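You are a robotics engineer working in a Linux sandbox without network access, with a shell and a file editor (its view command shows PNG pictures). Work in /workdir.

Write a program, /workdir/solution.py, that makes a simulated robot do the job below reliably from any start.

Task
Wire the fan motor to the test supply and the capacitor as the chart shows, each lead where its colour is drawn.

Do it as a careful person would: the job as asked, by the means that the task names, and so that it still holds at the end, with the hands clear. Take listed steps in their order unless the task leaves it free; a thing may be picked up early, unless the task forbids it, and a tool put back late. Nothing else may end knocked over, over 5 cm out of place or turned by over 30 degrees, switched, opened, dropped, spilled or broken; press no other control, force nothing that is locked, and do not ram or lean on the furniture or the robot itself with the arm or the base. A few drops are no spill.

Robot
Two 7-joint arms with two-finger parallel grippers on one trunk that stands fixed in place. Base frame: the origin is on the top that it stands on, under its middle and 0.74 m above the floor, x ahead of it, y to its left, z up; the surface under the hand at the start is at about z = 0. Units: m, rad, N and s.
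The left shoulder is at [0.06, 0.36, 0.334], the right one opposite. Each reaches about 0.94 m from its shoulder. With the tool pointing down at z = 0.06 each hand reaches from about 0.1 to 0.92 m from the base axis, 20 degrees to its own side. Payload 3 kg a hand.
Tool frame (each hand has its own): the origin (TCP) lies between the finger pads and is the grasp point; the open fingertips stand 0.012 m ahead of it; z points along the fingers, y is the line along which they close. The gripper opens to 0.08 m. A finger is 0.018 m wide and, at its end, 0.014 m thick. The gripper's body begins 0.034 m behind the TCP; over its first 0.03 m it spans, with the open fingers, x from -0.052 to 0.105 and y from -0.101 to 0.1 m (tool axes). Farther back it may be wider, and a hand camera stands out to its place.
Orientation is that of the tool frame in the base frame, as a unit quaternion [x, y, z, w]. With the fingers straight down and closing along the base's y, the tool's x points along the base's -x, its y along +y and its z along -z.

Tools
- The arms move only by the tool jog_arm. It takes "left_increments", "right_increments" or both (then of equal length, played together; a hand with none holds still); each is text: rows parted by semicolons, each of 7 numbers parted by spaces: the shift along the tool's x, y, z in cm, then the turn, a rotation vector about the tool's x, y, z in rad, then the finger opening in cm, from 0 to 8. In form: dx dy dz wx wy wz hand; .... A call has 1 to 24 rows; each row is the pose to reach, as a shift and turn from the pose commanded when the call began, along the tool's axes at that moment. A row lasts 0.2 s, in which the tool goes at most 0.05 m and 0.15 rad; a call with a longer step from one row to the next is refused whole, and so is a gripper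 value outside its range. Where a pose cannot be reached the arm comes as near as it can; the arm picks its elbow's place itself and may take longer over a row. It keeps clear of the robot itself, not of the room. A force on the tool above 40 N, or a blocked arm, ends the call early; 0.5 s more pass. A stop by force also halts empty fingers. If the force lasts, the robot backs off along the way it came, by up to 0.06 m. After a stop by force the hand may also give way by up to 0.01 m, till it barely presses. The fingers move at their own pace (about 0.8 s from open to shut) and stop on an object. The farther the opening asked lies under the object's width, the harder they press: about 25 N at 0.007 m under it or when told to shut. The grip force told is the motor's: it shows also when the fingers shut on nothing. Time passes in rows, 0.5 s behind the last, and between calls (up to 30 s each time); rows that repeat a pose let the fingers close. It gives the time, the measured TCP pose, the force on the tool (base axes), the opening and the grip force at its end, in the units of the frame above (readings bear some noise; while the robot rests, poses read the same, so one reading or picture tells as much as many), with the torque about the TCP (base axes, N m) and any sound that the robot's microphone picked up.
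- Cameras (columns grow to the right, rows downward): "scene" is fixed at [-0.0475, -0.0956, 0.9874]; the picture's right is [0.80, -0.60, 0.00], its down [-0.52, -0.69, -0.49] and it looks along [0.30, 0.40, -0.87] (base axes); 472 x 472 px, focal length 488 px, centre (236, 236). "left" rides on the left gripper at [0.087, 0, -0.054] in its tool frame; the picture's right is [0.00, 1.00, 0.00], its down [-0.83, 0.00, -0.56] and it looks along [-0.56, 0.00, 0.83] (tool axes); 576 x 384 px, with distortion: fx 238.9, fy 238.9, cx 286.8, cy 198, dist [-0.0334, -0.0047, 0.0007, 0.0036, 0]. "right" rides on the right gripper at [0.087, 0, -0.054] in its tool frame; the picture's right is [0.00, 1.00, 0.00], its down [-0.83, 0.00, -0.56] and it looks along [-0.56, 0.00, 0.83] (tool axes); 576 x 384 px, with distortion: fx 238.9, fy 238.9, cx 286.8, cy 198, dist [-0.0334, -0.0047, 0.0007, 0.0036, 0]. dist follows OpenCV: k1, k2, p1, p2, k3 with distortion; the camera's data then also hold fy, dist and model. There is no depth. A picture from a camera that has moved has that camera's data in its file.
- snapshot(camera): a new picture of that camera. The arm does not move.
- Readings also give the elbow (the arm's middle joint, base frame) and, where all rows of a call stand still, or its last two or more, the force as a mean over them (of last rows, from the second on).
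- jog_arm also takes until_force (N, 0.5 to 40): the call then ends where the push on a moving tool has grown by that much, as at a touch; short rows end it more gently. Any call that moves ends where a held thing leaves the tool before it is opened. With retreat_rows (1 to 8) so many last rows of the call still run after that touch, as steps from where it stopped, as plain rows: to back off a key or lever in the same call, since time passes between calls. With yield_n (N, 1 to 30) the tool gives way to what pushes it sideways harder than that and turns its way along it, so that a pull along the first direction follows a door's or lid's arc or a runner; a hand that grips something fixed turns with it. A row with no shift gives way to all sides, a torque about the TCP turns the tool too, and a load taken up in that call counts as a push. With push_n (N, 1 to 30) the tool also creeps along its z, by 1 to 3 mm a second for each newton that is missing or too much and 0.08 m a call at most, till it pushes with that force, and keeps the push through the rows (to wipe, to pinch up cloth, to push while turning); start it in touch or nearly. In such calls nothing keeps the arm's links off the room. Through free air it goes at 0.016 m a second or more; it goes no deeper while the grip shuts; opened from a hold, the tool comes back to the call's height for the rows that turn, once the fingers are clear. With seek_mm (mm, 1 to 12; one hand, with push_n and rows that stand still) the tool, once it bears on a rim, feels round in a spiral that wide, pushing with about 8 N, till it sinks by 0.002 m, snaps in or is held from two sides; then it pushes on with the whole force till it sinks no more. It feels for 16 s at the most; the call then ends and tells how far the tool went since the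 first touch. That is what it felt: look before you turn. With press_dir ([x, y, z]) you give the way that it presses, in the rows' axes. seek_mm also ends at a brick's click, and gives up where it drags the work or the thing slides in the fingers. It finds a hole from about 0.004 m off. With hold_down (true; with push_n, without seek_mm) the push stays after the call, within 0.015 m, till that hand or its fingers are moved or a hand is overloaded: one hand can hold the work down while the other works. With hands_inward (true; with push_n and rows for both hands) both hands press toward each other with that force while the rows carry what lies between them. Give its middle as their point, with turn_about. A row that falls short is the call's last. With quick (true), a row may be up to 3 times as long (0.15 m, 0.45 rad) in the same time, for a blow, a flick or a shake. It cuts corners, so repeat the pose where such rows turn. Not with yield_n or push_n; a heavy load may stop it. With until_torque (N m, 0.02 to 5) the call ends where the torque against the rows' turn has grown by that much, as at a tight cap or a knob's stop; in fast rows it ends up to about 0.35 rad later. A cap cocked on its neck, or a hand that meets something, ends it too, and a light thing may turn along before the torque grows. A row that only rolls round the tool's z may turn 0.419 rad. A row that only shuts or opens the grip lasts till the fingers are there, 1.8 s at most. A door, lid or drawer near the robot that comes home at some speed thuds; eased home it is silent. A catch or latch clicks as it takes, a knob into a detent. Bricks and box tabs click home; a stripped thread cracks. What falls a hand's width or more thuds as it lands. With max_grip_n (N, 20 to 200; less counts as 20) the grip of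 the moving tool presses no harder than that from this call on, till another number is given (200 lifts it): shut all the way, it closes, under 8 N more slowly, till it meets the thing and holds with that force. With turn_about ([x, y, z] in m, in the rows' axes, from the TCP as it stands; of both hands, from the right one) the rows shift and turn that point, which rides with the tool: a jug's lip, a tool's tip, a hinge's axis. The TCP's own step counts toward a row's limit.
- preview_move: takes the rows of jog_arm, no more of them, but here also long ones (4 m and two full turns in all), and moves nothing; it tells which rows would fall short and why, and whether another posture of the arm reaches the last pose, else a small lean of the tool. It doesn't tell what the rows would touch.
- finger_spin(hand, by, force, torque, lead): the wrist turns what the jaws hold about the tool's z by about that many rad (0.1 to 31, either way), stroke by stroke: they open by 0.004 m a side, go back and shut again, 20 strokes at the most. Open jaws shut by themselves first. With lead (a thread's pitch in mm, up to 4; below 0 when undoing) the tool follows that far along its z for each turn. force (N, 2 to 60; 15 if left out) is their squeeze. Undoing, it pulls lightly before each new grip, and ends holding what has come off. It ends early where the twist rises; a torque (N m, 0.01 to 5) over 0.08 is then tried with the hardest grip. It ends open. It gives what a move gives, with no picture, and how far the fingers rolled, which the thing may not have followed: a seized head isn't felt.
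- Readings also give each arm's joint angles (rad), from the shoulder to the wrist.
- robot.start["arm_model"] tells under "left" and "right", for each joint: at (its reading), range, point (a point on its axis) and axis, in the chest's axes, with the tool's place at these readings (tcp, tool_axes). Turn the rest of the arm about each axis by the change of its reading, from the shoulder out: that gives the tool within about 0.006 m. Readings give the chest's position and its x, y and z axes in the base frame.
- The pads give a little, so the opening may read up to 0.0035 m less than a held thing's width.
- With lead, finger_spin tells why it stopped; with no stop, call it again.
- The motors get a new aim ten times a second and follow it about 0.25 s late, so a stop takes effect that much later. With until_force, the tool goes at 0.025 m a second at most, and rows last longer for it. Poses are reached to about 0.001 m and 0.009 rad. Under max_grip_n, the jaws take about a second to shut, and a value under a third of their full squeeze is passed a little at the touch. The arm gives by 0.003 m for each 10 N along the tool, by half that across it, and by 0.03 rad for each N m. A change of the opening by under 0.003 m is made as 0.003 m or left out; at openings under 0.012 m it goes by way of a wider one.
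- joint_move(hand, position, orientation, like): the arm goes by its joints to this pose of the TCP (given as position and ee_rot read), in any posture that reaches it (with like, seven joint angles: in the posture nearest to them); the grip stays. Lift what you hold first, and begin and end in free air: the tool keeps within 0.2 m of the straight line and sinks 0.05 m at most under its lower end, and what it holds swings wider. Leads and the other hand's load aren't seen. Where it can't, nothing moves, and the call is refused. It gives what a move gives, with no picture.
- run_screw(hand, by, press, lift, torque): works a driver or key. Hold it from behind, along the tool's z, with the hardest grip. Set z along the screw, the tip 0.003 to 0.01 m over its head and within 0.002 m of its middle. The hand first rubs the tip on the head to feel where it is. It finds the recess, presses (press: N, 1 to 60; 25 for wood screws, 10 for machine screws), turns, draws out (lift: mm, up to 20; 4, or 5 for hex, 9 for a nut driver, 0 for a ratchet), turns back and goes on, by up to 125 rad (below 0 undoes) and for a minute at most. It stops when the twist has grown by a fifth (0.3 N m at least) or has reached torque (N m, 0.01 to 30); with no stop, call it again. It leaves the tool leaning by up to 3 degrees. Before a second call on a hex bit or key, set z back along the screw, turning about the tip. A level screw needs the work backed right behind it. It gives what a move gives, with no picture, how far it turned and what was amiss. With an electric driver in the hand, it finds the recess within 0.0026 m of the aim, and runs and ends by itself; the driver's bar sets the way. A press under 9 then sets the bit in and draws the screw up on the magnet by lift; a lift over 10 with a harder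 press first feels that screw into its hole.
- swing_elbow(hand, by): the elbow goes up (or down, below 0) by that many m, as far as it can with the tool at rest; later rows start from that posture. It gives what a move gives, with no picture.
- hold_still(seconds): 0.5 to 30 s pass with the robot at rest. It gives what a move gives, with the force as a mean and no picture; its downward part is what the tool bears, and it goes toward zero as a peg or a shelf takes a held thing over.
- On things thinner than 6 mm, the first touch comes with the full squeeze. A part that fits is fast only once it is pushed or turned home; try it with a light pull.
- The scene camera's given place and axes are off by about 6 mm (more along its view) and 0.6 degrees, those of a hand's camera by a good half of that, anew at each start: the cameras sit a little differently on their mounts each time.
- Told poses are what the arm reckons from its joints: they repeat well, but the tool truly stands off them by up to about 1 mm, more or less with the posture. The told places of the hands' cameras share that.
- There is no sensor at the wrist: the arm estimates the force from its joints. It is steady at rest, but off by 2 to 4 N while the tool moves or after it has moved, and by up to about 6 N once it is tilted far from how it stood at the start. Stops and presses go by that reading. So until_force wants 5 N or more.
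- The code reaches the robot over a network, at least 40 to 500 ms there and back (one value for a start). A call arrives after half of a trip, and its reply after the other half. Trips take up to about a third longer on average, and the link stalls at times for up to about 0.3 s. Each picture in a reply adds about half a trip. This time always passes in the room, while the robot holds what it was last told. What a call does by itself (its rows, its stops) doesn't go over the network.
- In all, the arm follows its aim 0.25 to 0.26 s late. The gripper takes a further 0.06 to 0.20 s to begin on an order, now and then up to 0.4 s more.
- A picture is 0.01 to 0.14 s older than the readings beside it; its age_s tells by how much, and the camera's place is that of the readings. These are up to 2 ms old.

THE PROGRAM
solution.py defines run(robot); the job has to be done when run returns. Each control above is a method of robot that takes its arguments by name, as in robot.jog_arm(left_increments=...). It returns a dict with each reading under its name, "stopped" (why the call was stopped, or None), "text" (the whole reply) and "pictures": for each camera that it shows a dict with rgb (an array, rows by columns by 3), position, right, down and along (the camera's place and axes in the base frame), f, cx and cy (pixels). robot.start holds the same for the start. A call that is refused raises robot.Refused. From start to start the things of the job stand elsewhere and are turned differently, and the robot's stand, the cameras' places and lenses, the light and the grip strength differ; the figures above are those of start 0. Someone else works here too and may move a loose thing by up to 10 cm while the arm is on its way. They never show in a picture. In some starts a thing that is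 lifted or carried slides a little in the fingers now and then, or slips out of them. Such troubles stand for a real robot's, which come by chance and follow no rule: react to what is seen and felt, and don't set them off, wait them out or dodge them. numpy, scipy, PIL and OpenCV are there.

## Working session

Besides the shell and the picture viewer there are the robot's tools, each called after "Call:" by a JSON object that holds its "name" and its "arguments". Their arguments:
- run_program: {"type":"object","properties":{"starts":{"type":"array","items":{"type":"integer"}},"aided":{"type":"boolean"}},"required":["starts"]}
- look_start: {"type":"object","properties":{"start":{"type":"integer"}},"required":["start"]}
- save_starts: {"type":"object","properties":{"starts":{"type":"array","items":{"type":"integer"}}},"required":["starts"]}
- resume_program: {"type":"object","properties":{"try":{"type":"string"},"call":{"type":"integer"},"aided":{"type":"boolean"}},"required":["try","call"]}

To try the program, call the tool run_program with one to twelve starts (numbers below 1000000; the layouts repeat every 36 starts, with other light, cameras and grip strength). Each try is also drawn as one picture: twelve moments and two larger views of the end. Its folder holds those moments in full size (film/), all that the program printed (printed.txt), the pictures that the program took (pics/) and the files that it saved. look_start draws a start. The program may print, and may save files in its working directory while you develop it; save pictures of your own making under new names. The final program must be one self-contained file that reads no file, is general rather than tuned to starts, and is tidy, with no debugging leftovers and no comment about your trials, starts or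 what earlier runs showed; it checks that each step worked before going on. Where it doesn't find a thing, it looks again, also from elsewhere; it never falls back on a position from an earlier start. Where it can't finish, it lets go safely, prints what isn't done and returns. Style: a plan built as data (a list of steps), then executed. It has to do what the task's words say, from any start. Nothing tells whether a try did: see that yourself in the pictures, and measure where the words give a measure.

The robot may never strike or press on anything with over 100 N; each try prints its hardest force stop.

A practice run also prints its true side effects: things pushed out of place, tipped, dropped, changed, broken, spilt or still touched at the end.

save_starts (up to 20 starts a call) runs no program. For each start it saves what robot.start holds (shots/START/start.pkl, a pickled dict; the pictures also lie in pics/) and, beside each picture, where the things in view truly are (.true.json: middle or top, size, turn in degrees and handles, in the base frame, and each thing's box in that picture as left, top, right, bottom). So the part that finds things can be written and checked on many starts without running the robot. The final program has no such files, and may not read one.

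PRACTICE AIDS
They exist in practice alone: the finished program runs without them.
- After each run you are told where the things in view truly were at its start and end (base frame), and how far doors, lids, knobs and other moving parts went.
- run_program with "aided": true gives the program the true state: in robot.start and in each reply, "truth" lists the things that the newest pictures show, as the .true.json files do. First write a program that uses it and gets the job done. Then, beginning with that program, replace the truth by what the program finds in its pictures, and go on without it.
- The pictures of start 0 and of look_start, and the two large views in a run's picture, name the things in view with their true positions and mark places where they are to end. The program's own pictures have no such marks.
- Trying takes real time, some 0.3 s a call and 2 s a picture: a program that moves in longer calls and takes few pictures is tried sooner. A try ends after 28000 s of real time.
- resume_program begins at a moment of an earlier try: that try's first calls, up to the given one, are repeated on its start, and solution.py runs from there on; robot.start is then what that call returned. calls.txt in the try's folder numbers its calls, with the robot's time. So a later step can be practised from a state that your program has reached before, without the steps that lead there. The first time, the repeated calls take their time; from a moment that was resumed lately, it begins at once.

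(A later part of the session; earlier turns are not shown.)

```bash
cd /workdir && cat my/lg2.sh; for r in 065_start245 065_start281 065_start353; do echo == $r; cut -c1-170 runs/$r/log.txt | awk '/ aim/{c++} c<2' | tail -28; done; sed -n 150,247p src/motion.py
```

```text
#!/bin/bash
# very compact log
for d in /workdir/runs/$1; do echo "== $d"; grep -v "DBG   route\|DBG sweep.*None$\|DBG refused\|swing off\|^panels\|DBG note\|DBG aim\|DBG trace\|inspect" $d/log.txt | sed 's/DBG //;s/stopped in row//;s/(\(left\|right\) hand): the force on the tool//;s/the commanded.*//;s/inhand//;s/  */ /g;s/ )\?: it sank.*/ sank/;s/ d\?)\?: the force on.*//;s/ w 0.012[0-9]//;s/ tilt 90//;s/ t [0-9]*\.[0-9]$//;s/-> socket/S/' | cut -c1-${2:-110} | awk '/^GO|^the|^end|^noway/{printf "\n%s", $0; next}{printf " |%s", $0}'; echo; done
== 065_start245
DBG note 9 yel(0.043,0.243,82)28 yel(-0.011,0.250,85)28 blu(0.205,0.176,95)16 blu(0.257,0.180,93)12
DBG aim [ 1.3 -2.1 -2.6] 1.02
   grip inhand [4.8 0.2 0.1] tilt 90 w 0.0122 t 157.2
DBG sweep True 4 0.19 [-0.2   0.16  0.21  0.01 -0.07  0.19 -0.07] [0.078 0.185 0.042] None
DBG sweep True 2 0.17 [-0.18  0.07  0.18  0.02  0.01  0.12 -0.09] [0.104 0.162 0.043] None
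DBG sweep True 1 0.13 [-0.13  0.04  0.13  0.02  0.02  0.07 -0.07] [0.117 0.151 0.043] None
DBG sweep True 1 0.14 [-0.13  0.02  0.13  0.03  0.07  0.07 -0.12] [0.129 0.141 0.044] None
DBG sweep True 1 0.17 [-0.17  0.02  0.16  0.04  0.11  0.07 -0.17] [0.144 0.13  0.044] None
DBG sweep True 1 0.22 [-0.18  0.01  0.16  0.05  0.13  0.08 -0.19] [0.157 0.122 0.044] None
DBG sweep True 1 0.14 [-0.05 -0.01  0.03  0.03  0.12  0.01 -0.15] [0.17  0.11  0.045] None
DBG note 10 yel(0.186,0.139,48)11
DBG note 11 yel(0.190,0.140,49)28 yel(-0.011,0.245,108)28 blu(0.207,0.175,95)10 blu(0.260,0.180,94)11
DBG   route yellow [0.19  0.14  0.853] left 1 20 0.016 None cost 2.0 1.7 7.9 74
DBG   route yellow [0.19  0.14  0.853] left 1 20 0.012 None cost 2.1 2.6 8.3 74
DBG   route yellow [0.19  0.14  0.853] left 1 20 0.016 None cost 6.8 1.7 127.9 71
DBG   route yellow [0.19  0.14  0.853] left 1 20 0.016 None cost 6.1 1.7 7.4 73
DBG   route yellow [0.19  0.14  0.853] left 1 20 0.012 None cost 6.2 2.6 7.2 73
DBG   route yellow [0.19  0.14  0.853] left 1 20 0.012 None cost 7.1 2.6 116.0 71
DBG   route yellow [0.145 0.135 1.047] left 1 20 0.016 None cost 6.5 1.7 8.5 73
DBG   route yellow [0.145 0.135 1.047] left 1 20 0.012 None cost 6.2 2.6 7.3 73
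DBG   route yellow [0.12  0.16  2.094] left 1 20 0.016 None cost 5.4 1.7 14.7 73
DBG   route yellow [0.37  0.135 1.047] left 1 20 0.016 None cost 0.1 1.7 5.9 75
DBG   route yellow [0.37  0.135 1.047] left 1 20 0.012 None cost 0.1 2.6 5.6 75
DBG   route yellow [0.19  0.14  0.853] left 0 -20 0.022 None cost 0.4 0.3 111.1 11
DBG   route yellow [0.19  0.14  0.853] left 1 20 0.022 None cost 1.8 0.1 3.8 11
DBG   route yellow [0.19  0.14  0.853] left 0 0 0.022 None cost 0.3 0.2 4.7 11
GO yellow(0.190,0.140,49) l0/0  -> (0.370,0.135,60) cost 5.3 t 205 snap 11
DBG note 12 yel(0.188,0.140,49)28 yel(-0.011,0.245,108)28 blu(0.207,0.174,97)28 blu(0.260,0.180,94)11
== 065_start281
DBG   route yellow [0.044 0.244 1.463] right 0 20 0.022 None cost 6.3 1.5 110.7 10
DBG   route yellow [0.345 0.135 1.571] left 1 20 0.016 None cost 0.3 1.7 5.4 72
DBG   route yellow [0.345 0.135 1.571] left 1 20 0.016 None cost 0.3 2.5 111.7 72
DBG   route yellow [0.044 0.244 1.463] right 0 20 0.022 None cost 3.6 1.4 126.0 16
DBG   route yellow [0.044 0.244 1.463] left 0 20 0.022 None cost 5.3 0.4 6.8 18
DBG   route yellow [0.044 0.244 1.463] right 0 20 0.022 None cost 8.5 1.4 3.0 18
GO yellow(0.044,0.244,84) l0/20 skew -> (0.345,0.135,90) cost 12.7 t 120 snap 8
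DBG note 9 yel(0.044,0.243,82)28 yel(-0.007,0.250,84)28 blu(0.206,0.177,94)16 blu(0.259,0.180,92)14
DBG aim [-0.4 -1.2 -2.1] 0.98
   grip inhand [4.6 0.8 0.8] tilt 90 w 0.012 t 166.7
DBG sweep True 3 0.17 [-0.07  0.01  0.08 -0.02 -0.09  0.02  0.1 ] [0.066 0.178 0.04 ] None
DBG sweep True 1 0.18 [-0.13  0.01  0.16 -0.04 -0.17  0.03  0.2 ] [0.086 0.152 0.041] None
DBG sweep True 1 0.11 [-0.09  0.01  0.08 -0.01 -0.07  0.02  0.06] [0.11  0.114 0.044] None
DBG sweep True 1 0.63 [ 0.28 -0.15 -0.22 -0.13 -0.42 -0.17  0.52] [0.143 0.09  0.041] None
DBG sweep True 1 0.04 [ 0.07 -0.01 -0.07  0.    0.03 -0.02 -0.02] [0.164 0.095 0.041] None
DBG sweep True 1 0.15 [-0.11  0.02  0.11 -0.   -0.03  0.01  0.02] [0.189 0.104 0.058] None
DBG sweep True 1 0.34 [-0.31 -0.02  0.32  0.    0.04 -0.01 -0.02] [0.199 0.105 0.08 ] None
DBG sweep True 1 0.13 [-0.09 -0.07  0.11  0.01  0.09 -0.04 -0.06] [0.205 0.101 0.089] None
DBG sweep True 1 0.36 [ 0.01 -0.22  0.06  0.03  0.29 -0.14 -0.19] [0.218 0.103 0.083] None
DBG sweep True 6 0.16 [ 0.12 -0.15 -0.11  0.02  0.11 -0.13 -0.06] [0.344 0.109 0.044] None
DBG note 10 yel(0.347,0.140,72)9
DBG note 11 yel(0.081,0.162,141)19 yel(0.350,0.144,71)22 blu(0.259,0.182,93)6 blu(0.207,0.178,93)18
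DBG   route yellow [0.35  0.144 1.238] left 1 20 0.016 None cost 0.1 1.7 117.2 73
DBG   route yellow [0.35  0.144 1.238] left 1 20 0.016 None cost 2.4 1.7 6.3 76
DBG   route yellow [0.35  0.144 1.238] left 1 20 0.016 None cost 2.3 1.7 5.5 73
DBG   route yellow [0.35  0.144 1.238] left 1 20 0.016 None cost 0.1 2.5 5.7 74
GO yellow(0.350,0.144,71) l1/20/-10/16  -> socket cost 8.5 t 218 snap 11
DBG note 12 yel(0.349,0.143,74)22 yel(0.081,0.162,141)19 blu(0.258,0.180,95)13 blu(0.206,0.175,95)18
== 065_start353
DBG   route yellow [0.043 0.244 1.448] left 0 20 0.022 None cost 5.5 1.2 9.3 11
DBG   route yellow [0.043 0.244 1.448] right 0 20 0.022 None cost 6.1 1.5 111.3 10
DBG   route yellow [0.345 0.135 1.571] left 1 20 0.016 None cost 0.2 1.7 5.5 72
DBG   route yellow [0.345 0.135 1.571] left 1 20 0.012 None cost 0.2 2.5 5.4 72
DBG   route yellow [0.043 0.244 1.448] right 0 20 0.022 None cost 4.6 1.4 129.0 16
DBG   route yellow [0.043 0.244 1.448] left 0 20 0.022 None cost 5.5 0.3 6.8 18
DBG   route yellow [0.043 0.244 1.448] right 0 20 0.022 None cost 6.1 1.4 111.1 16
GO yellow(0.043,0.244,83) l0/20 skew -> (0.345,0.135,90) cost 12.8 t 112 snap 8
DBG note 9 yel(0.044,0.242,82)28 yel(-0.009,0.250,85)28 blu(0.205,0.177,94)16 blu(0.257,0.180,93)12
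DBG aim [ 0.2 -2.4 -0.8] 0.98
   grip inhand [5.3 0.3 0. ] tilt 90 w 0.0122 t 168.4
DBG sweep True 3 0.14 [-0.1   0.02  0.12 -0.02 -0.11  0.03  0.12] [0.065 0.179 0.04 ] None
DBG sweep True 1 0.22 [-0.15  0.02  0.16 -0.03 -0.11  0.04  0.11] [0.085 0.152 0.041] None
DBG sweep True 1 0.09 [-0.07  0.01  0.07 -0.01 -0.05  0.02  0.05] [0.11  0.114 0.044] None
DBG sweep True 1 0.61 [ 0.32 -0.16 -0.25 -0.12 -0.4  -0.16  0.51] [0.142 0.089 0.042] None
DBG sweep True 1 0.04 [ 0.07 -0.01 -0.07  0.    0.03 -0.02 -0.02] [0.164 0.095 0.04 ] None
DBG sweep True 1 0.16 [-0.11  0.01  0.1  -0.   -0.04  0.01  0.03] [0.188 0.104 0.058] None
DBG sweep True 1 0.34 [-0.31 -0.02  0.32  0.    0.03 -0.01 -0.02] [0.199 0.104 0.08 ] None
DBG sweep True 1 0.09 [-0.06 -0.05  0.07  0.01  0.07 -0.04 -0.05] [0.205 0.101 0.089] None
DBG sweep True 1 0.3 [ 0.   -0.22  0.06  0.03  0.27 -0.15 -0.19] [0.218 0.103 0.082] None
DBG sweep True 6 0.16 [ 0.12 -0.14 -0.11  0.01  0.12 -0.13 -0.06] [0.344 0.109 0.044] None
DBG note 10 yel(0.351,0.141,71)9
DBG note 11 yel(0.081,0.163,142)20 yel(0.353,0.144,70)28 blu(0.206,0.177,94)19 blu(0.258,0.181,92)5
DBG   route yellow [0.353 0.144 1.215] left 1 20 0.016 None cost 0.1 1.7 5.6 74
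DBG   route yellow [0.353 0.144 1.215] left 1 20 0.012 None cost 0.1 2.5 5.4 74
DBG   route yellow [0.353 0.144 1.215] left 1 20 0.016 None cost 2.4 1.7 5.7 76
GO yellow(0.353,0.144,70) l1/20/-15/16  -> socket cost 7.4 t 220 snap 11
DBG note 12 yel(0.352,0.143,72)28 yel(0.081,0.163,142)20 blu(0.257,0.180,95)13 blu(0.205,0.176,95)19
            if total < best[0]:
                gain, worst, stride = best[0] - total, np.abs(misses[0]).max(), np.abs(steps @ path).max()
                cost = worst + total / 50 + 8 * max(worst - 3, 0) + 25 * max(stride - 0.27, 0)
                best = (total, path, cost + BARRED * (worst > TOUCHING or stride > 0.5))
                if gain < 0.01 * total:
                    break
            slopes = np.moveaxis(misses[1:] - misses[0], 0, 1) / 1e-5
            curve = spread.T @ block_diag(*slopes @ slopes.swapaxes(1, 2)) @ spread + smooth
            curve += (1 + count) * np.eye(path.size)
            step = np.linalg.solve(curve, spread.T @ (slopes @ misses[0, ..., None]).ravel() + smooth @ path.ravel())
            path = path - step.reshape(-1, 7) * min(1, 0.3 / np.abs(step).max())
        return best[1:]

    def find_path(self, hand, begin, goal, tries):
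        """Joint-space waypoints for an empty hand between two postures, or None."""
        arm, ends = self.arms[hand], np.array([begin, goal])
        wanted = np.array([[0.016], [0.02], [CABLE_LAYER], [0.012]])

        def margins(q):
            heights = (arm.balls(q, self.width(hand))[..., 2] - RADII)[:, OUTER]
            spaces = *self.clearance(hand, q, self.width(hand)), heights
            return np.array([gap.min(1) for gap in spaces] + [0.1 * arm.slack(q)])

        def free(q):
            away = np.abs(q[:, None] - ends).max(2) * 0.04 - 0.003
            return (margins(q) > np.minimum((at_ends[:, None] + away).min(2), wanted)).all(0)

        def passable(a, b):
            q = np.linspace(a, b, int(np.abs(b - a).max() / 0.04) + 2)
            points = arm.pose(q)[0]
            line = np.linspace(points[0], points[-1], len(q))
            return norm(points - line).max() < 0.12 and points[:, 2].min() > line[:, 2].min() - 0.04 and free(q).all()

        def grow(tree, target):
            """Extends a tree toward a posture, as far as the way is free."""
            nodes, parents = tree
            i = int(np.argmin(norm(np.array(nodes) - target)))
            step = (target - nodes[i]) * min(1, 0.4 / (norm(target - nodes[i]) + 1e-9))
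            q = nodes[i] + np.linspace(0, 1, 8)[1:, None] * step
            count = np.cumprod(free(q)).sum()
            if count > 1:
                nodes.append(q[count - 1])
                parents.append(i)
            return count

        def branch(nodes, parents):
            chain = [len(nodes) - 1]
            while chain[-1]:
                chain.append(parents[chain[-1]])
            return [nodes[i] for i in chain]

        at_ends = margins(ends)
        if passable(begin, goal):
            return [goal]
        trees = [([begin], [0]), ([goal], [0])]
        for tree, end in zip(trees, ends):
            for q in self.track(hand, end[None], [shifted(arm.pose(end), 0.03 * i * EZ) for i in (1, 2, 3)])[0][0]:
                grow(tree, q)
        for n in range(tries):
            first, second = trees[::1 if n % 2 else -1]
            if n % 4 < 2:
                target = begin + (goal - begin) * self.random.random() + self.random.normal(size=7) * (0.25 + n / tries)
            else:
                target = first[0][int(len(first[0]) * self.random.random() ** 0.5)] + self.random.normal(size=7) * 0.25
            if grow(first, np.clip(target, arm.range[:, 0] + 0.06, arm.range[:, 1] - 0.06)) > 1:
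                while grow(second, first[0][-1]) == 7:
                    if norm(second[0][-1] - first[0][-1]) < 1e-6:
                        return self.shorten(branch(*trees[0])[::-1] + branch(*trees[1])[1:], passable)[1:]
        return None

    def shorten(self, path, passable):
        for _ in range(100):
            if len(path) < 3:
                break
            i = self.random.integers(1, len(path) - 1)
            if passable(path[i - 1], path[i + 1]):
                del path[i]
                continue
            moved = path[i] + ((path[i - 1] + path[i + 1]) / 2 - path[i]) * self.random.random(7)
            if passable(path[i - 1], moved) and passable(moved, path[i + 1]):
                path[i] = moved
        return path

    def swing(self, hand, q):
        """Goes by the joints to a posture; tells whether the robot took the order."""
        position, axes = self.arms[hand].pose(q)
        try:
            self.heed(self.robot.joint_move(hand=hand, position=position.tolist(), like=q.tolist(),
                                            orientation=Rotation.from_matrix(axes).as_quat().tolist()))
        except self.robot.Refused as why:
            print("DBG refused", hand, q.round(2).tolist(), self.joints(hand).round(2).tolist(), np.min(self.clearance(hand, q, 0.013), 2).round(3).ravel().tolist(), why)
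            return False
        if np.abs(self.joints(hand) - q).max() > 0.35: print("DBG swing off", hand, (self.joints(hand) - q).round(2))
        if self.state["stopped"]:
            raise Trouble(f"the {hand} arm was stopped: {self.state['stopped']}")
        return True

    def travel(self, hand, goal):
```

```bash
cd /workdir
cmp solution.py bak/solution_067_final.py
```

```text
(no output)
```

Call:
{"name": "run_program", "arguments": {"starts": [360,361,362,363,364,365,366,367,368,369,370,371]}}

```text
start 360: the program ran to its end; ended at 1131 s after 394 calls; force stops 0; side effects: none; picture: runs/068_start360/film.png
truly, at the start (base frame, m): black patch lead middle [0.059, 0.791, 0.003]; black plug middle [0.081, 0.679, 0.007], turned -155.0 degrees; black plug middle [0.129, 0.701, 0.007], turned -155.0 degrees; red patch lead middle [0.27, 0.87, 0.003]; red plug middle [0.258, 0.757, 0.007], turned -173.0 degrees; red plug middle [0.31, 0.764, 0.007], turned -173.0 degrees; yellow patch lead middle [0.097, -0.016, 0.003]; yellow plug middle [0.117, 0.096, 0.007], turned -23.0 degrees; yellow plug middle [0.165, 0.076, 0.007], turned -23.0 degrees; blue patch lead middle [0.25, 0.132, 0.003]; blue plug middle [0.178, 0.214, 0.007], turned 37.0 degrees; blue plug middle [0.219, 0.245, 0.007], turned 37.0 degrees
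truly, at the end (base frame, m): black patch lead middle [0.142, 0.584, 0.019]; black plug middle [0.248, 0.55, 0.042], turned -90.0 degrees; black plug middle [0.248, 0.625, 0.042], turned -90.0 degrees; red patch lead middle [0.145, 0.584, 0.023]; red plug middle [0.248, 0.51, 0.042], turned -90.0 degrees; red plug middle [0.248, 0.665, 0.042], turned -90.0 degrees; yellow patch lead middle [0.225, 0.357, 0.024]; yellow plug middle [0.248, 0.245, 0.042], turned -90.0 degrees; yellow plug middle [0.248, 0.47, 0.042], turned -90.0 degrees; blue patch lead middle [0.22, 0.33, 0.027]; blue plug middle [0.248, 0.205, 0.042], turned -90.0 degrees; blue plug middle [0.248, 0.43, 0.042], turned -90.0 degrees
the fingers did not get down to the blue lead
All four leads are plugged in as the chart shows.

start 361: the program ran to its end; ended at 1834 s after 521 calls; force stops 0; side effects: none; picture: runs/068_start361/film.png
truly, at the start (base frame, m): black patch lead middle [0.101, 0.829, 0.003]; black plug middle [0.025, 0.738, 0.007], turned 157.0 degrees; black plug middle [0.116, 0.707, 0.007], turned 173.0 degrees; red patch lead middle [0.125, 0.795, 0.004]; red plug middle [0.183, 0.69, 0.007], turned -141.0 degrees; red plug middle [0.217, 0.737, 0.007], turned -139.0 degrees; yellow patch lead middle [0.171, 0.14, 0.003]; blue patch lead middle [0.378, -0.01, 0.003]; blue plug middle [0.298, 0.071, 0.007], turned 31.0 degrees
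truly, at the end (base frame, m): black patch lead middle [0.216, 0.619, 0.02]; black plug middle [0.248, 0.55, 0.042], turned 90.0 degrees; black plug middle [0.248, 0.625, 0.042], turned 90.0 degrees; red patch lead middle [0.201, 0.604, 0.022]; red plug middle [0.248, 0.51, 0.042], turned 90.0 degrees; red plug middle [0.248, 0.665, 0.042], turned 90.0 degrees; yellow patch lead middle [0.212, 0.347, 0.029]; yellow plug middle [0.167, 0.188, 0.007], turned 179.0 degrees; yellow plug middle [0.248, 0.47, 0.042], turned 91.0 degrees; blue patch lead middle [0.22, 0.318, 0.02]; blue plug middle [0.248, 0.205, 0.042], turned -90.0 degrees; blue plug middle [0.248, 0.43, 0.042], turned -90.0 degrees
the left hand was held up on its way
the yellow lead is not where it was
there is no way to take the yellow lead to FEED
there is no way to take the yellow lead to FEED
there is no way to take the yellow lead to FEED
there is no way to take the yellow lead to FEED
there is no way to take the yellow lead to FEED
Not wired: FEED

start 362: the program ran to its end; ended at 965 s after 324 calls; force stops 0; side effects: none; picture: runs/068_start362/film.png
truly, at the start (base frame, m): black patch lead middle [0.085, 0.726, 0.003]; black plug middle [0.12, 0.618, 0.007], turned -149.0 degrees; black plug middle [0.164, 0.644, 0.007], turned -149.0 degrees; red patch lead middle [0.332, 0.803, 0.003]; red plug middle [0.345, 0.69, 0.007], turned -160.0 degrees; red plug middle [0.394, 0.707, 0.007], turned -160.0 degrees; yellow patch lead middle [0.116, -0.057, 0.003]; yellow plug middle [0.095, 0.055, 0.007], turned -3.0 degrees; yellow plug middle [0.147, 0.053, 0.007], turned -3.0 degrees; blue patch lead middle [0.201, -0.024, 0.003]; blue plug middle [0.192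, 0.09, 0.007], turned -9.0 degrees; blue plug middle [0.244, 0.082, 0.007], turned -9.0 degrees
truly, at the end (base frame, m): black patch lead middle [0.141, 0.532, 0.019]; black plug middle [0.248, 0.5, 0.042], turned -90.0 degrees; black plug middle [0.248, 0.575, 0.042], turned -90.0 degrees; red patch lead middle [0.144, 0.535, 0.023]; red plug middle [0.248, 0.46, 0.042], turned -90.0 degrees; red plug middle [0.248, 0.615, 0.042], turned -90.0 degrees; yellow patch lead middle [0.206, 0.307, 0.016]; yellow plug middle [0.248, 0.195, 0.042], turned -90.0 degrees; yellow plug middle [0.248, 0.42, 0.042], turned -90.0 degrees; blue patch lead middle [0.199, 0.268, 0.015]; blue plug middle [0.248, 0.155, 0.042], turned -90.0 degrees; blue plug middle [0.248, 0.38, 0.042], turned -90.0 degrees
All four leads are plugged in as the chart shows.

start 363: the program ran to its end; ended at 933 s after 304 calls; force stops 0; side effects: none; picture: runs/068_start363/film.png
truly, at the start (base frame, m): black patch lead middle [0.034, 0.794, 0.003]; black plug middle [0.057, 0.682, 0.007], turned -156.0 degrees; black plug middle [0.104, 0.704, 0.007], turned -156.0 degrees; red patch lead middle [0.466, 0.865, 0.003]; red plug middle [0.382, 0.788, 0.007], turned 146.0 degrees; red plug middle [0.425, 0.758, 0.007], turned 146.0 degrees; blue patch lead middle [0.336, 0.007, 0.003]; blue plug middle [0.287, 0.11, 0.007], turned 12.0 degrees; blue plug middle [0.338, 0.121, 0.007], turned 12.0 degrees
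truly, at the end (base frame, m): black patch lead middle [0.142, 0.584, 0.019]; black plug middle [0.248, 0.55, 0.042], turned -90.0 degrees; black plug middle [0.248, 0.625, 0.042], turned -90.0 degrees; red patch lead middle [0.145, 0.585, 0.022]; red plug middle [0.248, 0.51, 0.042], turned -90.0 degrees; red plug middle [0.248, 0.665, 0.042], turned -90.0 degrees; yellow patch lead middle [0.22, 0.357, 0.022]; yellow plug middle [0.248, 0.245, 0.042], turned -90.0 degrees; yellow plug middle [0.248, 0.47, 0.042], turned -90.0 degrees; blue patch lead middle [0.208, 0.321, 0.019]; blue plug middle [0.248, 0.205, 0.042], turned -90.0 degrees; blue plug middle [0.248, 0.43, 0.042], turned -90.0 degrees
All four leads are plugged in as the chart shows.

start 364: the program ran to its end; ended at 347 s after 117 calls; force stops 0; side effects: none; picture: runs/068_start364/film.png
truly, at the start (base frame, m): red patch lead middle [0.313, 0.795, 0.003]; red plug middle [0.298, 0.682, 0.007], turned -174.0 degrees; red plug middle [0.35, 0.688, 0.007], turned -174.0 degrees; yellow patch lead middle [0.118, 0.056, 0.003]; yellow plug middle [0.106, 0.169, 0.007], turned -7.0 degrees; yellow plug middle [0.158, 0.162, 0.007], turned -7.0 degrees; blue patch lead middle [0.267, -0.04, 0.003]; blue plug middle [0.307, 0.066, 0.007], turned -34.0 degrees; blue plug middle [0.35, 0.037, 0.007], turned -34.0 degrees
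truly, at the end (base frame, m): black patch lead middle [0.091, 0.534, 0.02]; black plug middle [0.198, 0.5, 0.042], turned -90.0 degrees; black plug middle [0.198, 0.575, 0.042], turned -91.0 degrees; red patch lead middle [0.313, 0.795, 0.003]; red plug middle [0.298, 0.682, 0.007], turned -174.0 degrees; red plug middle [0.35, 0.688, 0.007], turned -174.0 degrees; yellow patch lead middle [0.118, 0.056, 0.003]; yellow plug middle [0.106, 0.169, 0.007], turned -7.0 degrees; yellow plug middle [0.158, 0.162, 0.007], turned -7.0 degrees; blue patch lead middle [0.267, -0.04, 0.003]; blue plug middle [0.35, 0.037, 0.007], turned -34.0 degrees
no hand can get at LINK
no hand can get at START
no hand can get at MAIN
no hand can get at LINK
no hand can get at START
no hand can get at MAIN
Not wired: LIVE, MAIN, LINK, START, FEED, OUT

start 365: the program ran to its end; ended at 1207 s after 341 calls; force stops 0; side effects: none; picture: runs/068_start365/film.png
truly, at the start (base frame, m): black patch lead middle [0.111, 0.849, 0.003]; black plug middle [0.102, 0.735, 0.007], turned -171.0 degrees; red patch lead middle [0.399, 0.865, 0.003]; red plug middle [0.39, 0.751, 0.007], turned -171.0 degrees; red plug middle [0.442, 0.759, 0.007], turned -171.0 degrees; yellow patch lead middle [0.159, 0.1, 0.003]; yellow plug middle [0.094, 0.193, 0.007], turned 22.0 degrees; yellow plug middle [0.142, 0.212, 0.007], turned 22.0 degrees; blue patch lead middle [0.264, -0.008, 0.003]; blue plug middle [0.3, 0.1, 0.007], turned -32.0 degrees; blue plug middle [0.344, 0.073, 0.007], turned -32.0 degrees
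truly, at the end (base frame, m): black patch lead middle [0.142, 0.584, 0.019]; black plug middle [0.248, 0.55, 0.042], turned -90.0 degrees; black plug middle [0.248, 0.625, 0.042], turned -90.0 degrees; red patch lead middle [0.144, 0.585, 0.022]; red plug middle [0.248, 0.51, 0.042], turned -90.0 degrees; red plug middle [0.247, 0.665, 0.042], turned -90.0 degrees; yellow patch lead middle [0.227, 0.358, 0.03]; yellow plug middle [0.248, 0.245, 0.042], turned -90.0 degrees; yellow plug middle [0.247, 0.47, 0.042], turned -90.0 degrees; blue patch lead middle [0.213, 0.319, 0.019]; blue plug middle [0.248, 0.205, 0.042], turned -90.0 degrees; blue plug middle [0.248, 0.43, 0.042], turned -90.0 degrees
All four leads are plugged in as the chart shows.

start 366: the program ran to its end; ended at 1008 s after 319 calls; force stops 0; side effects: none; picture: runs/068_start366/film.png
truly, at the start (base frame, m): black patch lead middle [0.178, 0.784, 0.003]; black plug middle [0.117, 0.688, 0.007], turned 161.0 degrees; black plug middle [0.166, 0.671, 0.007], turned 161.0 degrees; red patch lead middle [0.428, 0.875, 0.003]; red plug middle [0.36, 0.783, 0.007], turned 157.0 degrees; red plug middle [0.408, 0.763, 0.007], turned 157.0 degrees; yellow patch lead middle [0.252, 0.045, 0.003]; blue patch lead middle [0.345, -0.033, 0.003]; blue plug middle [0.366, 0.079, 0.007], turned -24.0 degrees; blue plug middle [0.413, 0.058, 0.007], turned -24.0 degrees
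truly, at the end (base frame, m): black patch lead middle [0.142, 0.584, 0.019]; black plug middle [0.248, 0.55, 0.042], turned -90.0 degrees; black plug middle [0.248, 0.625, 0.042], turned -90.0 degrees; red patch lead middle [0.145, 0.585, 0.022]; red plug middle [0.248, 0.51, 0.042], turned -90.0 degrees; red plug middle [0.248, 0.665, 0.042], turned -90.0 degrees; yellow patch lead middle [0.223, 0.357, 0.03]; yellow plug middle [0.248, 0.245, 0.042], turned -90.0 degrees; yellow plug middle [0.248, 0.47, 0.042], turned -90.0 degrees; blue patch lead middle [0.212, 0.32, 0.019]; blue plug middle [0.248, 0.205, 0.042], turned -90.0 degrees; blue plug middle [0.248, 0.43, 0.042], turned -90.0 degrees
All four leads are plugged in as the chart shows.

start 367: the program ran to its end; ended at 1007 s after 328 calls; force stops 0; side effects: none; picture: runs/068_start367/film.png
truly, at the start (base frame, m): black patch lead middle [0.17, 0.741, 0.003]; black plug middle [0.09, 0.66, 0.007], turned 148.0 degrees; black plug middle [0.134, 0.633, 0.007], turned 148.0 degrees; red patch lead middle [0.347, 0.89, 0.003]; red plug middle [0.305, 0.784, 0.007], turned 172.0 degrees; red plug middle [0.357, 0.776, 0.007], turned 172.0 degrees; yellow patch lead middle [0.145, -0.023, 0.003]; yellow plug middle [0.133, 0.09, 0.007], turned -7.0 degrees; yellow plug middle [0.185, 0.084, 0.007], turned -7.0 degrees; blue patch lead middle [0.288, 0.008, 0.003]; blue plug middle [0.299, 0.121, 0.007], turned -19.0 degrees
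truly, at the end (base frame, m): black patch lead middle [0.141, 0.584, 0.019]; black plug middle [0.248, 0.55, 0.042], turned -90.0 degrees; black plug middle [0.248, 0.625, 0.042], turned -90.0 degrees; red patch lead middle [0.144, 0.585, 0.022]; red plug middle [0.248, 0.51, 0.042], turned -90.0 degrees; red plug middle [0.248, 0.665, 0.042], turned -89.0 degrees; yellow patch lead middle [0.221, 0.357, 0.022]; yellow plug middle [0.248, 0.245, 0.042], turned -90.0 degrees; yellow plug middle [0.248, 0.47, 0.042], turned -90.0 degrees; blue patch lead middle [0.21, 0.318, 0.02]; blue plug middle [0.248, 0.205, 0.042], turned -90.0 degrees; blue plug middle [0.247, 0.43, 0.042], turned -90.0 degrees
All four leads are plugged in as the chart shows.

start 368: the program ran to its end; ended at 1193 s after 362 calls; force stops 0; side effects: none; picture: runs/068_start368/film.png
truly, at the start (base frame, m): black patch lead middle [0.199, 0.724, 0.003]; black plug middle [0.127, 0.636, 0.007], turned 154.0 degrees; black plug middle [0.173, 0.613, 0.007], turned 154.0 degrees; red patch lead middle [0.332, 0.898, 0.003]; red plug middle [0.311, 0.786, 0.007], turned -178.0 degrees; red plug middle [0.363, 0.788, 0.007], turned -178.0 degrees; yellow patch lead middle [0.241, -0.013, 0.003]; yellow plug middle [0.161, 0.067, 0.007], turned 32.0 degrees; yellow plug middle [0.205, 0.095, 0.007], turned 32.0 degrees; blue patch lead middle [0.368, -0.001, 0.003]; blue plug middle [0.329, 0.106, 0.007], turned 7.0 degrees; blue plug middle [0.381, 0.112, 0.007], turned 7.0 degrees
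truly, at the end (base frame, m): black patch lead middle [0.142, 0.584, 0.019]; black plug middle [0.248, 0.55, 0.042], turned -90.0 degrees; black plug middle [0.248, 0.625, 0.042], turned -90.0 degrees; red patch lead middle [0.145, 0.585, 0.022]; red plug middle [0.248, 0.51, 0.042], turned -90.0 degrees; red plug middle [0.248, 0.665, 0.042], turned -90.0 degrees; yellow patch lead middle [0.221, 0.357, 0.023]; yellow plug middle [0.248, 0.245, 0.042], turned -90.0 degrees; yellow plug middle [0.248, 0.47, 0.042], turned -90.0 degrees; blue patch lead middle [0.216, 0.317, 0.019]; blue plug middle [0.248, 0.205, 0.042], turned -90.0 degrees; blue plug middle [0.248, 0.43, 0.042], turned -90.0 degrees
the plug did not snap into LIVE
All four leads are plugged in as the chart shows.

start 369: the program ran to its end; ended at 1855 s after 615 calls; force stops 1, the hardest at 44 N; side effects: none; picture: runs/068_start369/film.png
truly, at the start (base frame, m): black patch lead middle [0.247, 0.79, 0.003]; black plug middle [0.187, 0.693, 0.007], turned 162.0 degrees; black plug middle [0.236, 0.677, 0.007], turned 162.0 degrees; red patch lead middle [0.36, 0.88, 0.003]; red plug middle [0.331, 0.77, 0.007], turned 179.0 degrees; red plug middle [0.383, 0.769, 0.007], turned 179.0 degrees; yellow patch lead middle [0.193, -0.01, 0.003]; yellow plug middle [0.166, 0.101, 0.007], turned 0.0 degrees; yellow plug middle [0.218, 0.101, 0.007], turned 1.0 degrees; blue patch lead middle [0.165, 0.116, 0.003]; blue plug middle [0.162, 0.23, 0.007], turned -12.0 degrees; blue plug middle [0.212, 0.219, 0.007], turned -12.0 degrees
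truly, at the end (base frame, m): black patch lead middle [0.142, 0.584, 0.019]; black plug middle [0.248, 0.55, 0.042], turned -90.0 degrees; black plug middle [0.248, 0.625, 0.042], turned -90.0 degrees; red patch lead middle [0.145, 0.585, 0.022]; red plug middle [0.248, 0.51, 0.042], turned -90.0 degrees; red plug middle [0.248, 0.665, 0.042], turned -90.0 degrees; yellow patch lead middle [0.202, 0.359, 0.022]; yellow plug middle [0.198, 0.195, 0.007], turned 96.0 degrees; yellow plug middle [0.248, 0.47, 0.042], turned 90.0 degrees; blue patch lead middle [0.224, 0.319, 0.019]; blue plug middle [0.248, 0.205, 0.042], turned -90.0 degrees; blue plug middle [0.248, 0.43, 0.042], turned -90.0 degrees
Not wired: FEED

start 370: the program ran to its end; ended at 1167 s after 418 calls; force stops 0; side effects: rt blue lead is still touched; picture: runs/068_start370/film.png
truly, at the start (base frame, m): red patch lead middle [0.354, 0.88, 0.003]; red plug middle [0.348, 0.766, 0.007], turned -169.0 degrees; red plug middle [0.4, 0.776, 0.007], turned -169.0 degrees; yellow patch lead middle [0.093, 0.113, 0.003]; blue patch lead middle [0.235, 0.015, 0.003]; blue plug middle [0.199, 0.123, 0.007], turned 5.0 degrees; blue plug middle [0.251, 0.128, 0.007], turned 5.0 degrees
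truly, at the end (base frame, m): black patch lead middle [0.091, 0.633, 0.019]; black plug middle [0.198, 0.6, 0.042], turned -90.0 degrees; black plug middle [0.198, 0.675, 0.042], turned -90.0 degrees; red patch lead middle [0.095, 0.635, 0.022]; red plug middle [0.198, 0.56, 0.042], turned -90.0 degrees; red plug middle [0.198, 0.715, 0.042], turned -90.0 degrees; yellow patch lead middle [0.179, 0.396, 0.016]; yellow plug middle [0.198, 0.295, 0.042], turned -90.0 degrees; yellow plug middle [0.198, 0.52, 0.042], turned -90.0 degrees; blue patch lead middle [0.159, 0.36, 0.077]; blue plug middle [0.198, 0.255, 0.042], turned 90.0 degrees; blue plug middle [0.198, 0.48, 0.042], turned -90.0 degrees
All four leads are plugged in as the chart shows.

start 371: the program ran to its end; ended at 1033 s after 327 calls; force stops 0; side effects: none; picture: runs/068_start371/film.png
truly, at the start (base frame, m): black patch lead middle [0.243, 0.85, 0.003]; red patch lead middle [0.392, 0.786, 0.003]; red plug middle [0.393, 0.672, 0.007], turned -166.0 degrees; red plug middle [0.443, 0.684, 0.007], turned -166.0 degrees; yellow patch lead middle [0.107, 0.019, 0.003]; yellow plug middle [0.053, 0.119, 0.007], turned 15.0 degrees; yellow plug middle [0.103, 0.133, 0.007], turned 16.0 degrees; blue patch lead middle [0.295, -0.067, 0.003]; blue plug middle [0.292, 0.047, 0.007], turned -12.0 degrees; blue plug middle [0.343, 0.037, 0.007], turned -12.0 degrees
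truly, at the end (base frame, m): black patch lead middle [0.142, 0.533, 0.019]; black plug middle [0.248, 0.5, 0.042], turned -90.0 degrees; black plug middle [0.248, 0.575, 0.042], turned -90.0 degrees; red patch lead middle [0.145, 0.535, 0.022]; red plug middle [0.248, 0.46, 0.042], turned -90.0 degrees; red plug middle [0.248, 0.615, 0.042], turned -90.0 degrees; yellow patch lead middle [0.209, 0.307, 0.016]; yellow plug middle [0.248, 0.195, 0.042], turned -90.0 degrees; yellow plug middle [0.248, 0.42, 0.042], turned -90.0 degrees; blue patch lead middle [0.203, 0.266, 0.016]; blue plug middle [0.248, 0.155, 0.042], turned -90.0 degrees; blue plug middle [0.248, 0.38, 0.042], turned -90.0 degrees
All four leads are plugged in as the chart shows.
```

```bash
cd /workdir; for n in 361 369; do ls runs/068_start$n/pics | grep png | sed 's/.png//' | tr '\n' ' '; echo; done; cat src/bench.py
```

```text
000_left 000_right 000_scene 006_right 008_left 016_left 024_left 032_left 038_left 042_left 046_left 060_right 073_right 082_left 093_left 143_left 150_left 153_left 160_left 172_left 183_left 222_left 234_right 243_right 250_right 257_left 260_left 263_left 270_left 314_left 323_right 342_left 347_left 362_left 364_left 366_left 370_left 380_left 384_left 426_left 428_left 431_left 451_left 455_left 496_left 501_left 518_left 525_left 528_left 537_right 548_right 555_left 557_left 562_left 572_left 
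000_left 000_right 000_scene 004_right 007_left 012_left 022_left 030_left 036_left 040_left 050_right 073_right 080_left 085_left 095_left 101_left 145_left 154_right 164_right 172_left 182_right 191_right 202_left 212_left 222_right 231_right 240_left 244_left 254_left 258_left 270_left 273_left 283_left 286_left 295_left 298_left 301_left 382_left 390_right 410_left 412_left 416_left 452_left 454_left 457_left 474_left 479_left 513_left 518_left 534_left 546_left 549_left 555_left 565_left 570_left 579_left 583_left 592_left 595_left 604_left 607_left 617_left 620_left 629_left 632_left 641_left 644_left 654_left 661_left 667_left 


# ---------------------------------------------------------------- looking round

CAMERA = np.array([0.087, 0, -0.054])
CAMERA_DROP = np.radians(56)  # how far the camera looks down when the fingers point straight down
# Where the panels, the chart and the walls may stand, until they are found.
PANEL_AREA = [Box((0.2, 0.12, 0), (0.45, 0.76, 0.135)),
              Box((0, 0.17, -0.07), (0.3, 0.71, 0), (0.36, 0, 0.14), turn(1, -np.radians(68))),
              Box((-2, 0.98, 0), (2, 2, 2)), Box((0.64, -2, -1), (2, 2, 2)), Box((-2, 0.85, -1), (-0.23, 2, 2)),
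              Box((0.15, -0.9, 0), (0.9, -0.08, 0.15)), Box((0.35, -0.9, 0), (0.9, -0.05, 0.27))]
# Places from which to look for the sockets, and where to aim.
SOCKET_VIEWS = (((0.05, 0.68, 0.18), (0.25, 0.58, 0.04)), ((0.06, 0.6, 0.15), (0.25, 0.53, 0.04)),
                ((0.11, 0.13, 0.2), (0.25, 0.25, 0.04)), ((0.08, 0.16, 0.16), (0.25, 0.27, 0.04)),
                ((0.02, 0.72, 0.14), (0.25, 0.64, 0.04)), ((0.1, 0.08, 0.15), (0.25, 0.22, 0.04)),
                ((0.03, 0.57, 0.2), (0.25, 0.5, 0.04)))
SPOTS = grid(np.arange(-0.08, 0.6, 0.025), np.arange(-0.14, 1.0, 0.025), [HALF])
TETHER = 0.31  # how far apart the boots of a lead's plugs may be taken

# A loose plug: its spot (x, y, yaw), spots along its cable, and how often a lead had been taken when it was seen.
Plug = namedtuple("Plug", "colour spot cable seen")


def camera_pose(eye, yaw, drop, roll=0.0):
    """The tool's pose that puts its camera at the eye, looking along yaw and down by drop."""
    axes = turn(2, yaw) @ turn(1, drop) @ turn(0, roll) @ turn(1, -CAMERA_DROP) @ DOWN
    return eye - axes @ CAMERA, axes


def poses_to_see(eye, target):
    """Tool poses that show the target from about the eye, the truest first."""
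    outward = np.sign(eye[1] - 0.36)
    poses = []
    for shift in np.array([(0, 0, 0), (0, 0, 2), (0, 2, 0), (0, 3, 3), (-3, 3, 5)]) * [0.01, 0.01 * outward, 0.01]:
        place_of_eye = np.add(eye, shift)
        x, y, z = unit(target - place_of_eye)
        poses += [camera_pose(place_of_eye, np.arctan2(y, x), np.arcsin(-z) + tip, roll)
                  for tip in (0, 0.2, -0.2) for roll in (0, 0.3, -0.3)]
    return poses


def in_sight(pose, points):
    """How well a hand's camera shows points on the bench, from 0 to 1, if nothing stands between."""
    eye = pose[0] + pose[1] @ CAMERA
    ahead, side, up = ((points - eye) @ pose[1] @ DOWN @ turn(1, CAMERA_DROP)).T
    framed = (np.abs(side) < 1.05 * ahead) & (up > -0.68 * ahead) & (up < 0.25 * ahead)
    return framed * ramp(norm(points - eye), 0.5, 0.2) * ramp(unit(eye - points)[:, 2], 0.55, 0.9)


def lying(spot):
    """The frame of a plug on the bench: at the front of its body, x along the pin."""
    return np.r_[spot[:2], HALF], turn(2, spot[2])


class Bench:
    """What is known of the bench, and the ways to find out more."""

    def __init__(self, body):
        self.body = body
        self.mounts = {hand: np.zeros(6) for hand in HANDS}
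        self.views = [(hand, View(body.state["pictures"][hand])) for hand in HANDS]
        self.sightings = []
        self.panels = None
        self.chart = None
        self.loose = []
        self.taken = 0
        self.moved = {}
        self.seated = set()
        self.outlooks = []
        body.furniture = PANEL_AREA

    def mouth(self, socket):
        return socket_places(self.panels)[NAMES.index(socket)]

    def partner(self, socket):
        """The socket at the other end of the same lead."""
        return next(name for name in NAMES if name != socket and self.chart[name] == self.chart[socket])

    def anchor(self, colour):
        """The boot of the plug of this colour that is already seated, if there is one."""
        return next((self.mouth(s) - (BODY + BOOT) * EX for s in self.seated if self.chart[s] == colour), None)

    def plugs(self, colour):
        return [plug for plug in self.loose if plug.colour == colour]

    def due(self, colour):
        """How many plugs of a colour must still lie loose."""
        return 2 - sum(self.chart[socket] == colour for socket in self.seated)

    def leads_the_way(self, plug):
        """Whether this is the plug for the motor: the one from which its lead, as first found, curls to the left."""
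        mates = [mate.spot for mate in self.plugs(plug.colour) if mate is not plug]
        if plug.colour not in self.moved:
            return (np.reshape(mates or plug.cable, (-1, 3)) - plug.spot).sum(0) @ heading(plug.spot[2] + PI / 2) > 0
        spot, leading = self.moved[plug.colour]
        return leading == (norm((plug.spot - spot)[:2]) < min([norm((mate - spot)[:2]) for mate in mates] or [0.08]))

    def set_clutter(self, *targets):
        """Counts all plugs but the targets as obstacles."""
        self.body.clutter = (
            [Box((-BODY - BOOT - 0.01, -0.008, -0.008), (0, 0.008, 0.008), self.mouth(socket), round_about=0)
             for socket in self.seated]
            + [Box((-BODY - BOOT / 2, -HALF, -HALF), (0, HALF, HALF), *lying(plug.spot))
               for plug in self.loose if all(plug is not target for target in targets)])

    def picture(self, hand):
        return View(self.body.robot.snapshot(camera=hand)["pictures"][hand], self.mounts[hand])

    def look(self, hand, poses):
        """A picture from the first of the poses that the hand can get to, or None."""
        body = self.body
        body.park(other(hand))
        own, room = body.tool_clearance(poses, body.width(hand))
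        choices = (body.postures(hand, poses[i]) for i in np.flatnonzero((own > 0.014) & (room > 0.012))[:40])
        for q in islice(filter(len, choices), 4):
            try:
                body.go(hand, q[(body.effort(hand, q) + body.strain(hand, q)).argmin()])
                return self.picture(hand)
            except Trouble as why:
                print(why)
        return None

    def survey(self):
        """Finds the sockets, and with their help how the cameras sit on the hands."""
        body, rings, pads = self.body, np.zeros((0, 3)), []
        for hand in HANDS:
            body.grip(hand, 0.03)
        body.park("right")
        pads += self.pads("right", self.picture("right"))
        for count, (eye, target) in enumerate(SOCKET_VIEWS, 1):
            view = self.look("left", poses_to_see(eye, target))
            if view is None:
                continue
            self.views.append(("left", view))
            pads += self.pads("left", view)
            rings = np.vstack([rings] + [ring[0] for ring in find_rings(view, (0.15, 0.08), (0.36, 0.8))])
            if count < 4 or len(rings) < 4:
                continue
            panels = match_panels(rings)[0]
            for _ in range(3):
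                sockets = [(hand, view, *seen) for hand, view in self.views[2:] for seen in sight_sockets(view, panels)]
                panels, mounts = adjust(sockets + pads, panels)
            if np.bincount([PANEL[seen[2]] for seen in sockets], minlength=3).min() >= 3:
                self.panels, self.mounts, body.furniture = panels, mounts, furniture(panels)
                for hand, view in self.views:
                    view.correct(mounts[hand])
                return
        raise Trouble("the sockets were not found")

    def pads(self, hand, view):
        return [(hand, view, *seen) for seen in sight_pads(view, *self.body.pose(hand), self.body.width(hand))]

    def read_chart(self):
        origin, axes = easel_frame(self.panels)
        dots = origin + 0.18 * axes[:, 0]
        for shift in ((-0.24, 0, 0.08), (-0.2, -0.05, 0.14), (-0.2, 0.05, 0.14), (-0.26, -0.08, 0.0)):
            view = self.look("left", poses_to_see(dots + shift, dots + 0.04 * EZ))
            self.chart = view and read_chart(view, self.panels)
            if self.chart:
                return
        raise Trouble("the chart could not be read")

    def hidden(self, hand, view, points):
        """Which points lie behind furniture, seated plugs or the robot."""
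        body = self.body
        balls = np.vstack([body.arms[hand].balls(body.joints(hand), body.width(hand))[0], body.resting[other(hand)]])
        radii = np.tile(RADII + 0.003 * FINGER, 2)
        keep = norm(balls - view.position) > radii + 0.025
        offsets, rays = balls[keep] - view.position, unit(points - view.position)
        along = np.clip(rays @ offsets.T, 0, norm(points - view.position)[:, None])
        behind = (norm(offsets - along[..., None] * rays[:, None]) < radii[keep]).any(1)
        seated = [Box((-BODY - BOOT, -HALF, -HALF), (0, HALF, HALF), self.mouth(socket)) for socket in self.seated]
        screens = body.furniture + POLE_BASE + [POLE] + seated
        return behind | np.any([box.hides(view.position, points) for box in screens], 0)

    def note(self, hand, view, least=0.65):
        """Takes note of the loose plugs in a picture; tells how well it shows each spot of the bench."""
        def hidden(points):
            return self.hidden(hand, view, points) | (norm(points - view.position) > 0.5)

        def shown(points):
            return in_sight(self.body.pose(hand), points) * ~hidden(points)

        maps, loose = colour_maps(view), []
        for colour in filter(self.due, COLOURS):
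            known = self.plugs(colour)
            for spot, _ in find_plugs(view, maps, colour, hidden, least)[:self.due(colour)]:
                cable = trace_cable(view, maps[colour], spot)
                for same in [plug for plug in known if norm(middle_of(plug.spot) - middle_of(spot)) < 0.02]:
                    known = [plug for plug in known if plug is not same]
                    if same.seen == self.taken and len(same.cable) > len(cable) + 2:
                        cable = same.cable
                loose.append(Plug(colour, spot, cable, self.taken))
            known = [plug for plug in known if shown(middle_of(plug.spot)[None])[0] < 0.2]
            loose += known[:self.due(colour) - sum(plug.colour == colour for plug in loose)]
        self.loose = loose
        self.set_clutter()
        return shown(SPOTS)

    def inspect(self):
        """Looks at the sockets again; one that shows no plug of its colour is no longer counted as wired."""
        matches = {}
        for eye, target in SOCKET_VIEWS:
            near = [socket for socket in self.seated
                    if norm(self.mouth(socket) - target) < 0.2 and matches.get(socket, 0) < 0.4]
            view = near and self.look("left", poses_to_see(eye, target))
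            for socket in near if view else ():
                points = self.mouth(socket) + grid(np.linspace(-0.024, -0.006, 4), (-0.003, 0.003), [HALF + 0.001])
                values = view.sample(colour_maps(view)[self.chart[socket]], points - 0.001 * EZ)
                values = values[~self.hidden("left", view, points)]
                if len(values) > 4 and np.isfinite(values).all():
                    matches[socket] = max(matches.get(socket, 0), values.mean())
        print("DBG inspect", {k: round(float(v), 2) for k, v in matches.items()})
        self.seated -= {socket for socket, match in matches.items() if match < 0.15}

    def list_outlooks(self):
        """Poses from which the left hand can look down on the bench, with what each of them shows."""
        foot = self.body.arms["left"].shoulder * [1, 1, 0]
        screens = self.body.furniture + POLE_BASE + [POLE, Box((-0.07, -0.07, 0), (0.07, 0.07, 0.4), foot)]
        for eye in grid(np.arange(0.02, 0.5, 0.09), np.arange(0, 0.95, 0.09), (0.2, 0.3)):
            clear = ~np.any([box.hides(eye, SPOTS) for box in screens], 0)
            poses = [camera_pose(eye, yaw, drop) for yaw in np.arange(8) * PI / 4 for drop in (1.15, 1.55)]
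            own, room = self.body.tool_clearance(poses, 0.03)
            roomy = np.flatnonzero((own > 0.03) & (room > 0.02))
            self.outlooks += [(poses[i], in_sight(poses[i], SPOTS) * clear) for i in roomy]

    def likely_spots(self, colour):
        """Where plugs of a colour may lie: where they were, at the ends of their cables, and beside their panel."""
        known, anchor = self.plugs(colour), self.anchor(colour)
        hints = [self.mouth(socket) * [1, 1.5, 1] - 0.22 * EY for socket in NAMES
                 if self.chart[socket] == colour and PANEL_OF[socket] != MOTOR]
        hints += [plug.spot for plug in known if plug.seen != self.taken]
        if anchor is None:
            hints += [plug.cable[-1] - 0.06 * heading(plug.cable[-1, 2]) for plug in known if len(plug.cable) > 15]
            hints += self.moved.get(colour, ())[:1]
        weight = 0.03 + np.exp(-gaps(SPOTS[:, :2], np.array(hints)[:, :2]) ** 2 / 0.015).sum(1)
        return weight if anchor is None else weight * (norm(SPOTS - anchor) < TETHER + 0.1)

    def search(self, colour):
        """The loose plugs of a colour as they lie now. Looks where they most likely are, from a new place each time."""
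        def fresh():
            return [plug for plug in self.plugs(colour) if plug.seen == self.taken]

        if not self.outlooks:
            self.list_outlooks()
        outlooks, unseen = self.outlooks, np.ones(len(SPOTS))
        for count in range(10):
            enough = any(count >= (2 if self.leads_the_way(plug) else 6) for plug in fresh())
            if enough or len(fresh()) == self.due(colour):
                break
            weight = self.likely_spots(colour) * unseen
            outlooks = sorted(outlooks, key=lambda outlook: -outlook[1] @ weight)
            view = self.look("left", [pose for pose, _ in outlooks])
            if view is None:
                break
            outlooks = [(pose, shows) for pose, shows in outlooks
                        if norm(pose[0] + pose[1] @ CAMERA - view.position) > 0.04]
            unseen *= 1 - 0.9 * ramp(self.note("left", view, 0.65 if count < 4 else 0.55), 0, 0.4)
        if not fresh():
            raise Trouble(f"no loose {colour} plug was found")
        return fresh()
```

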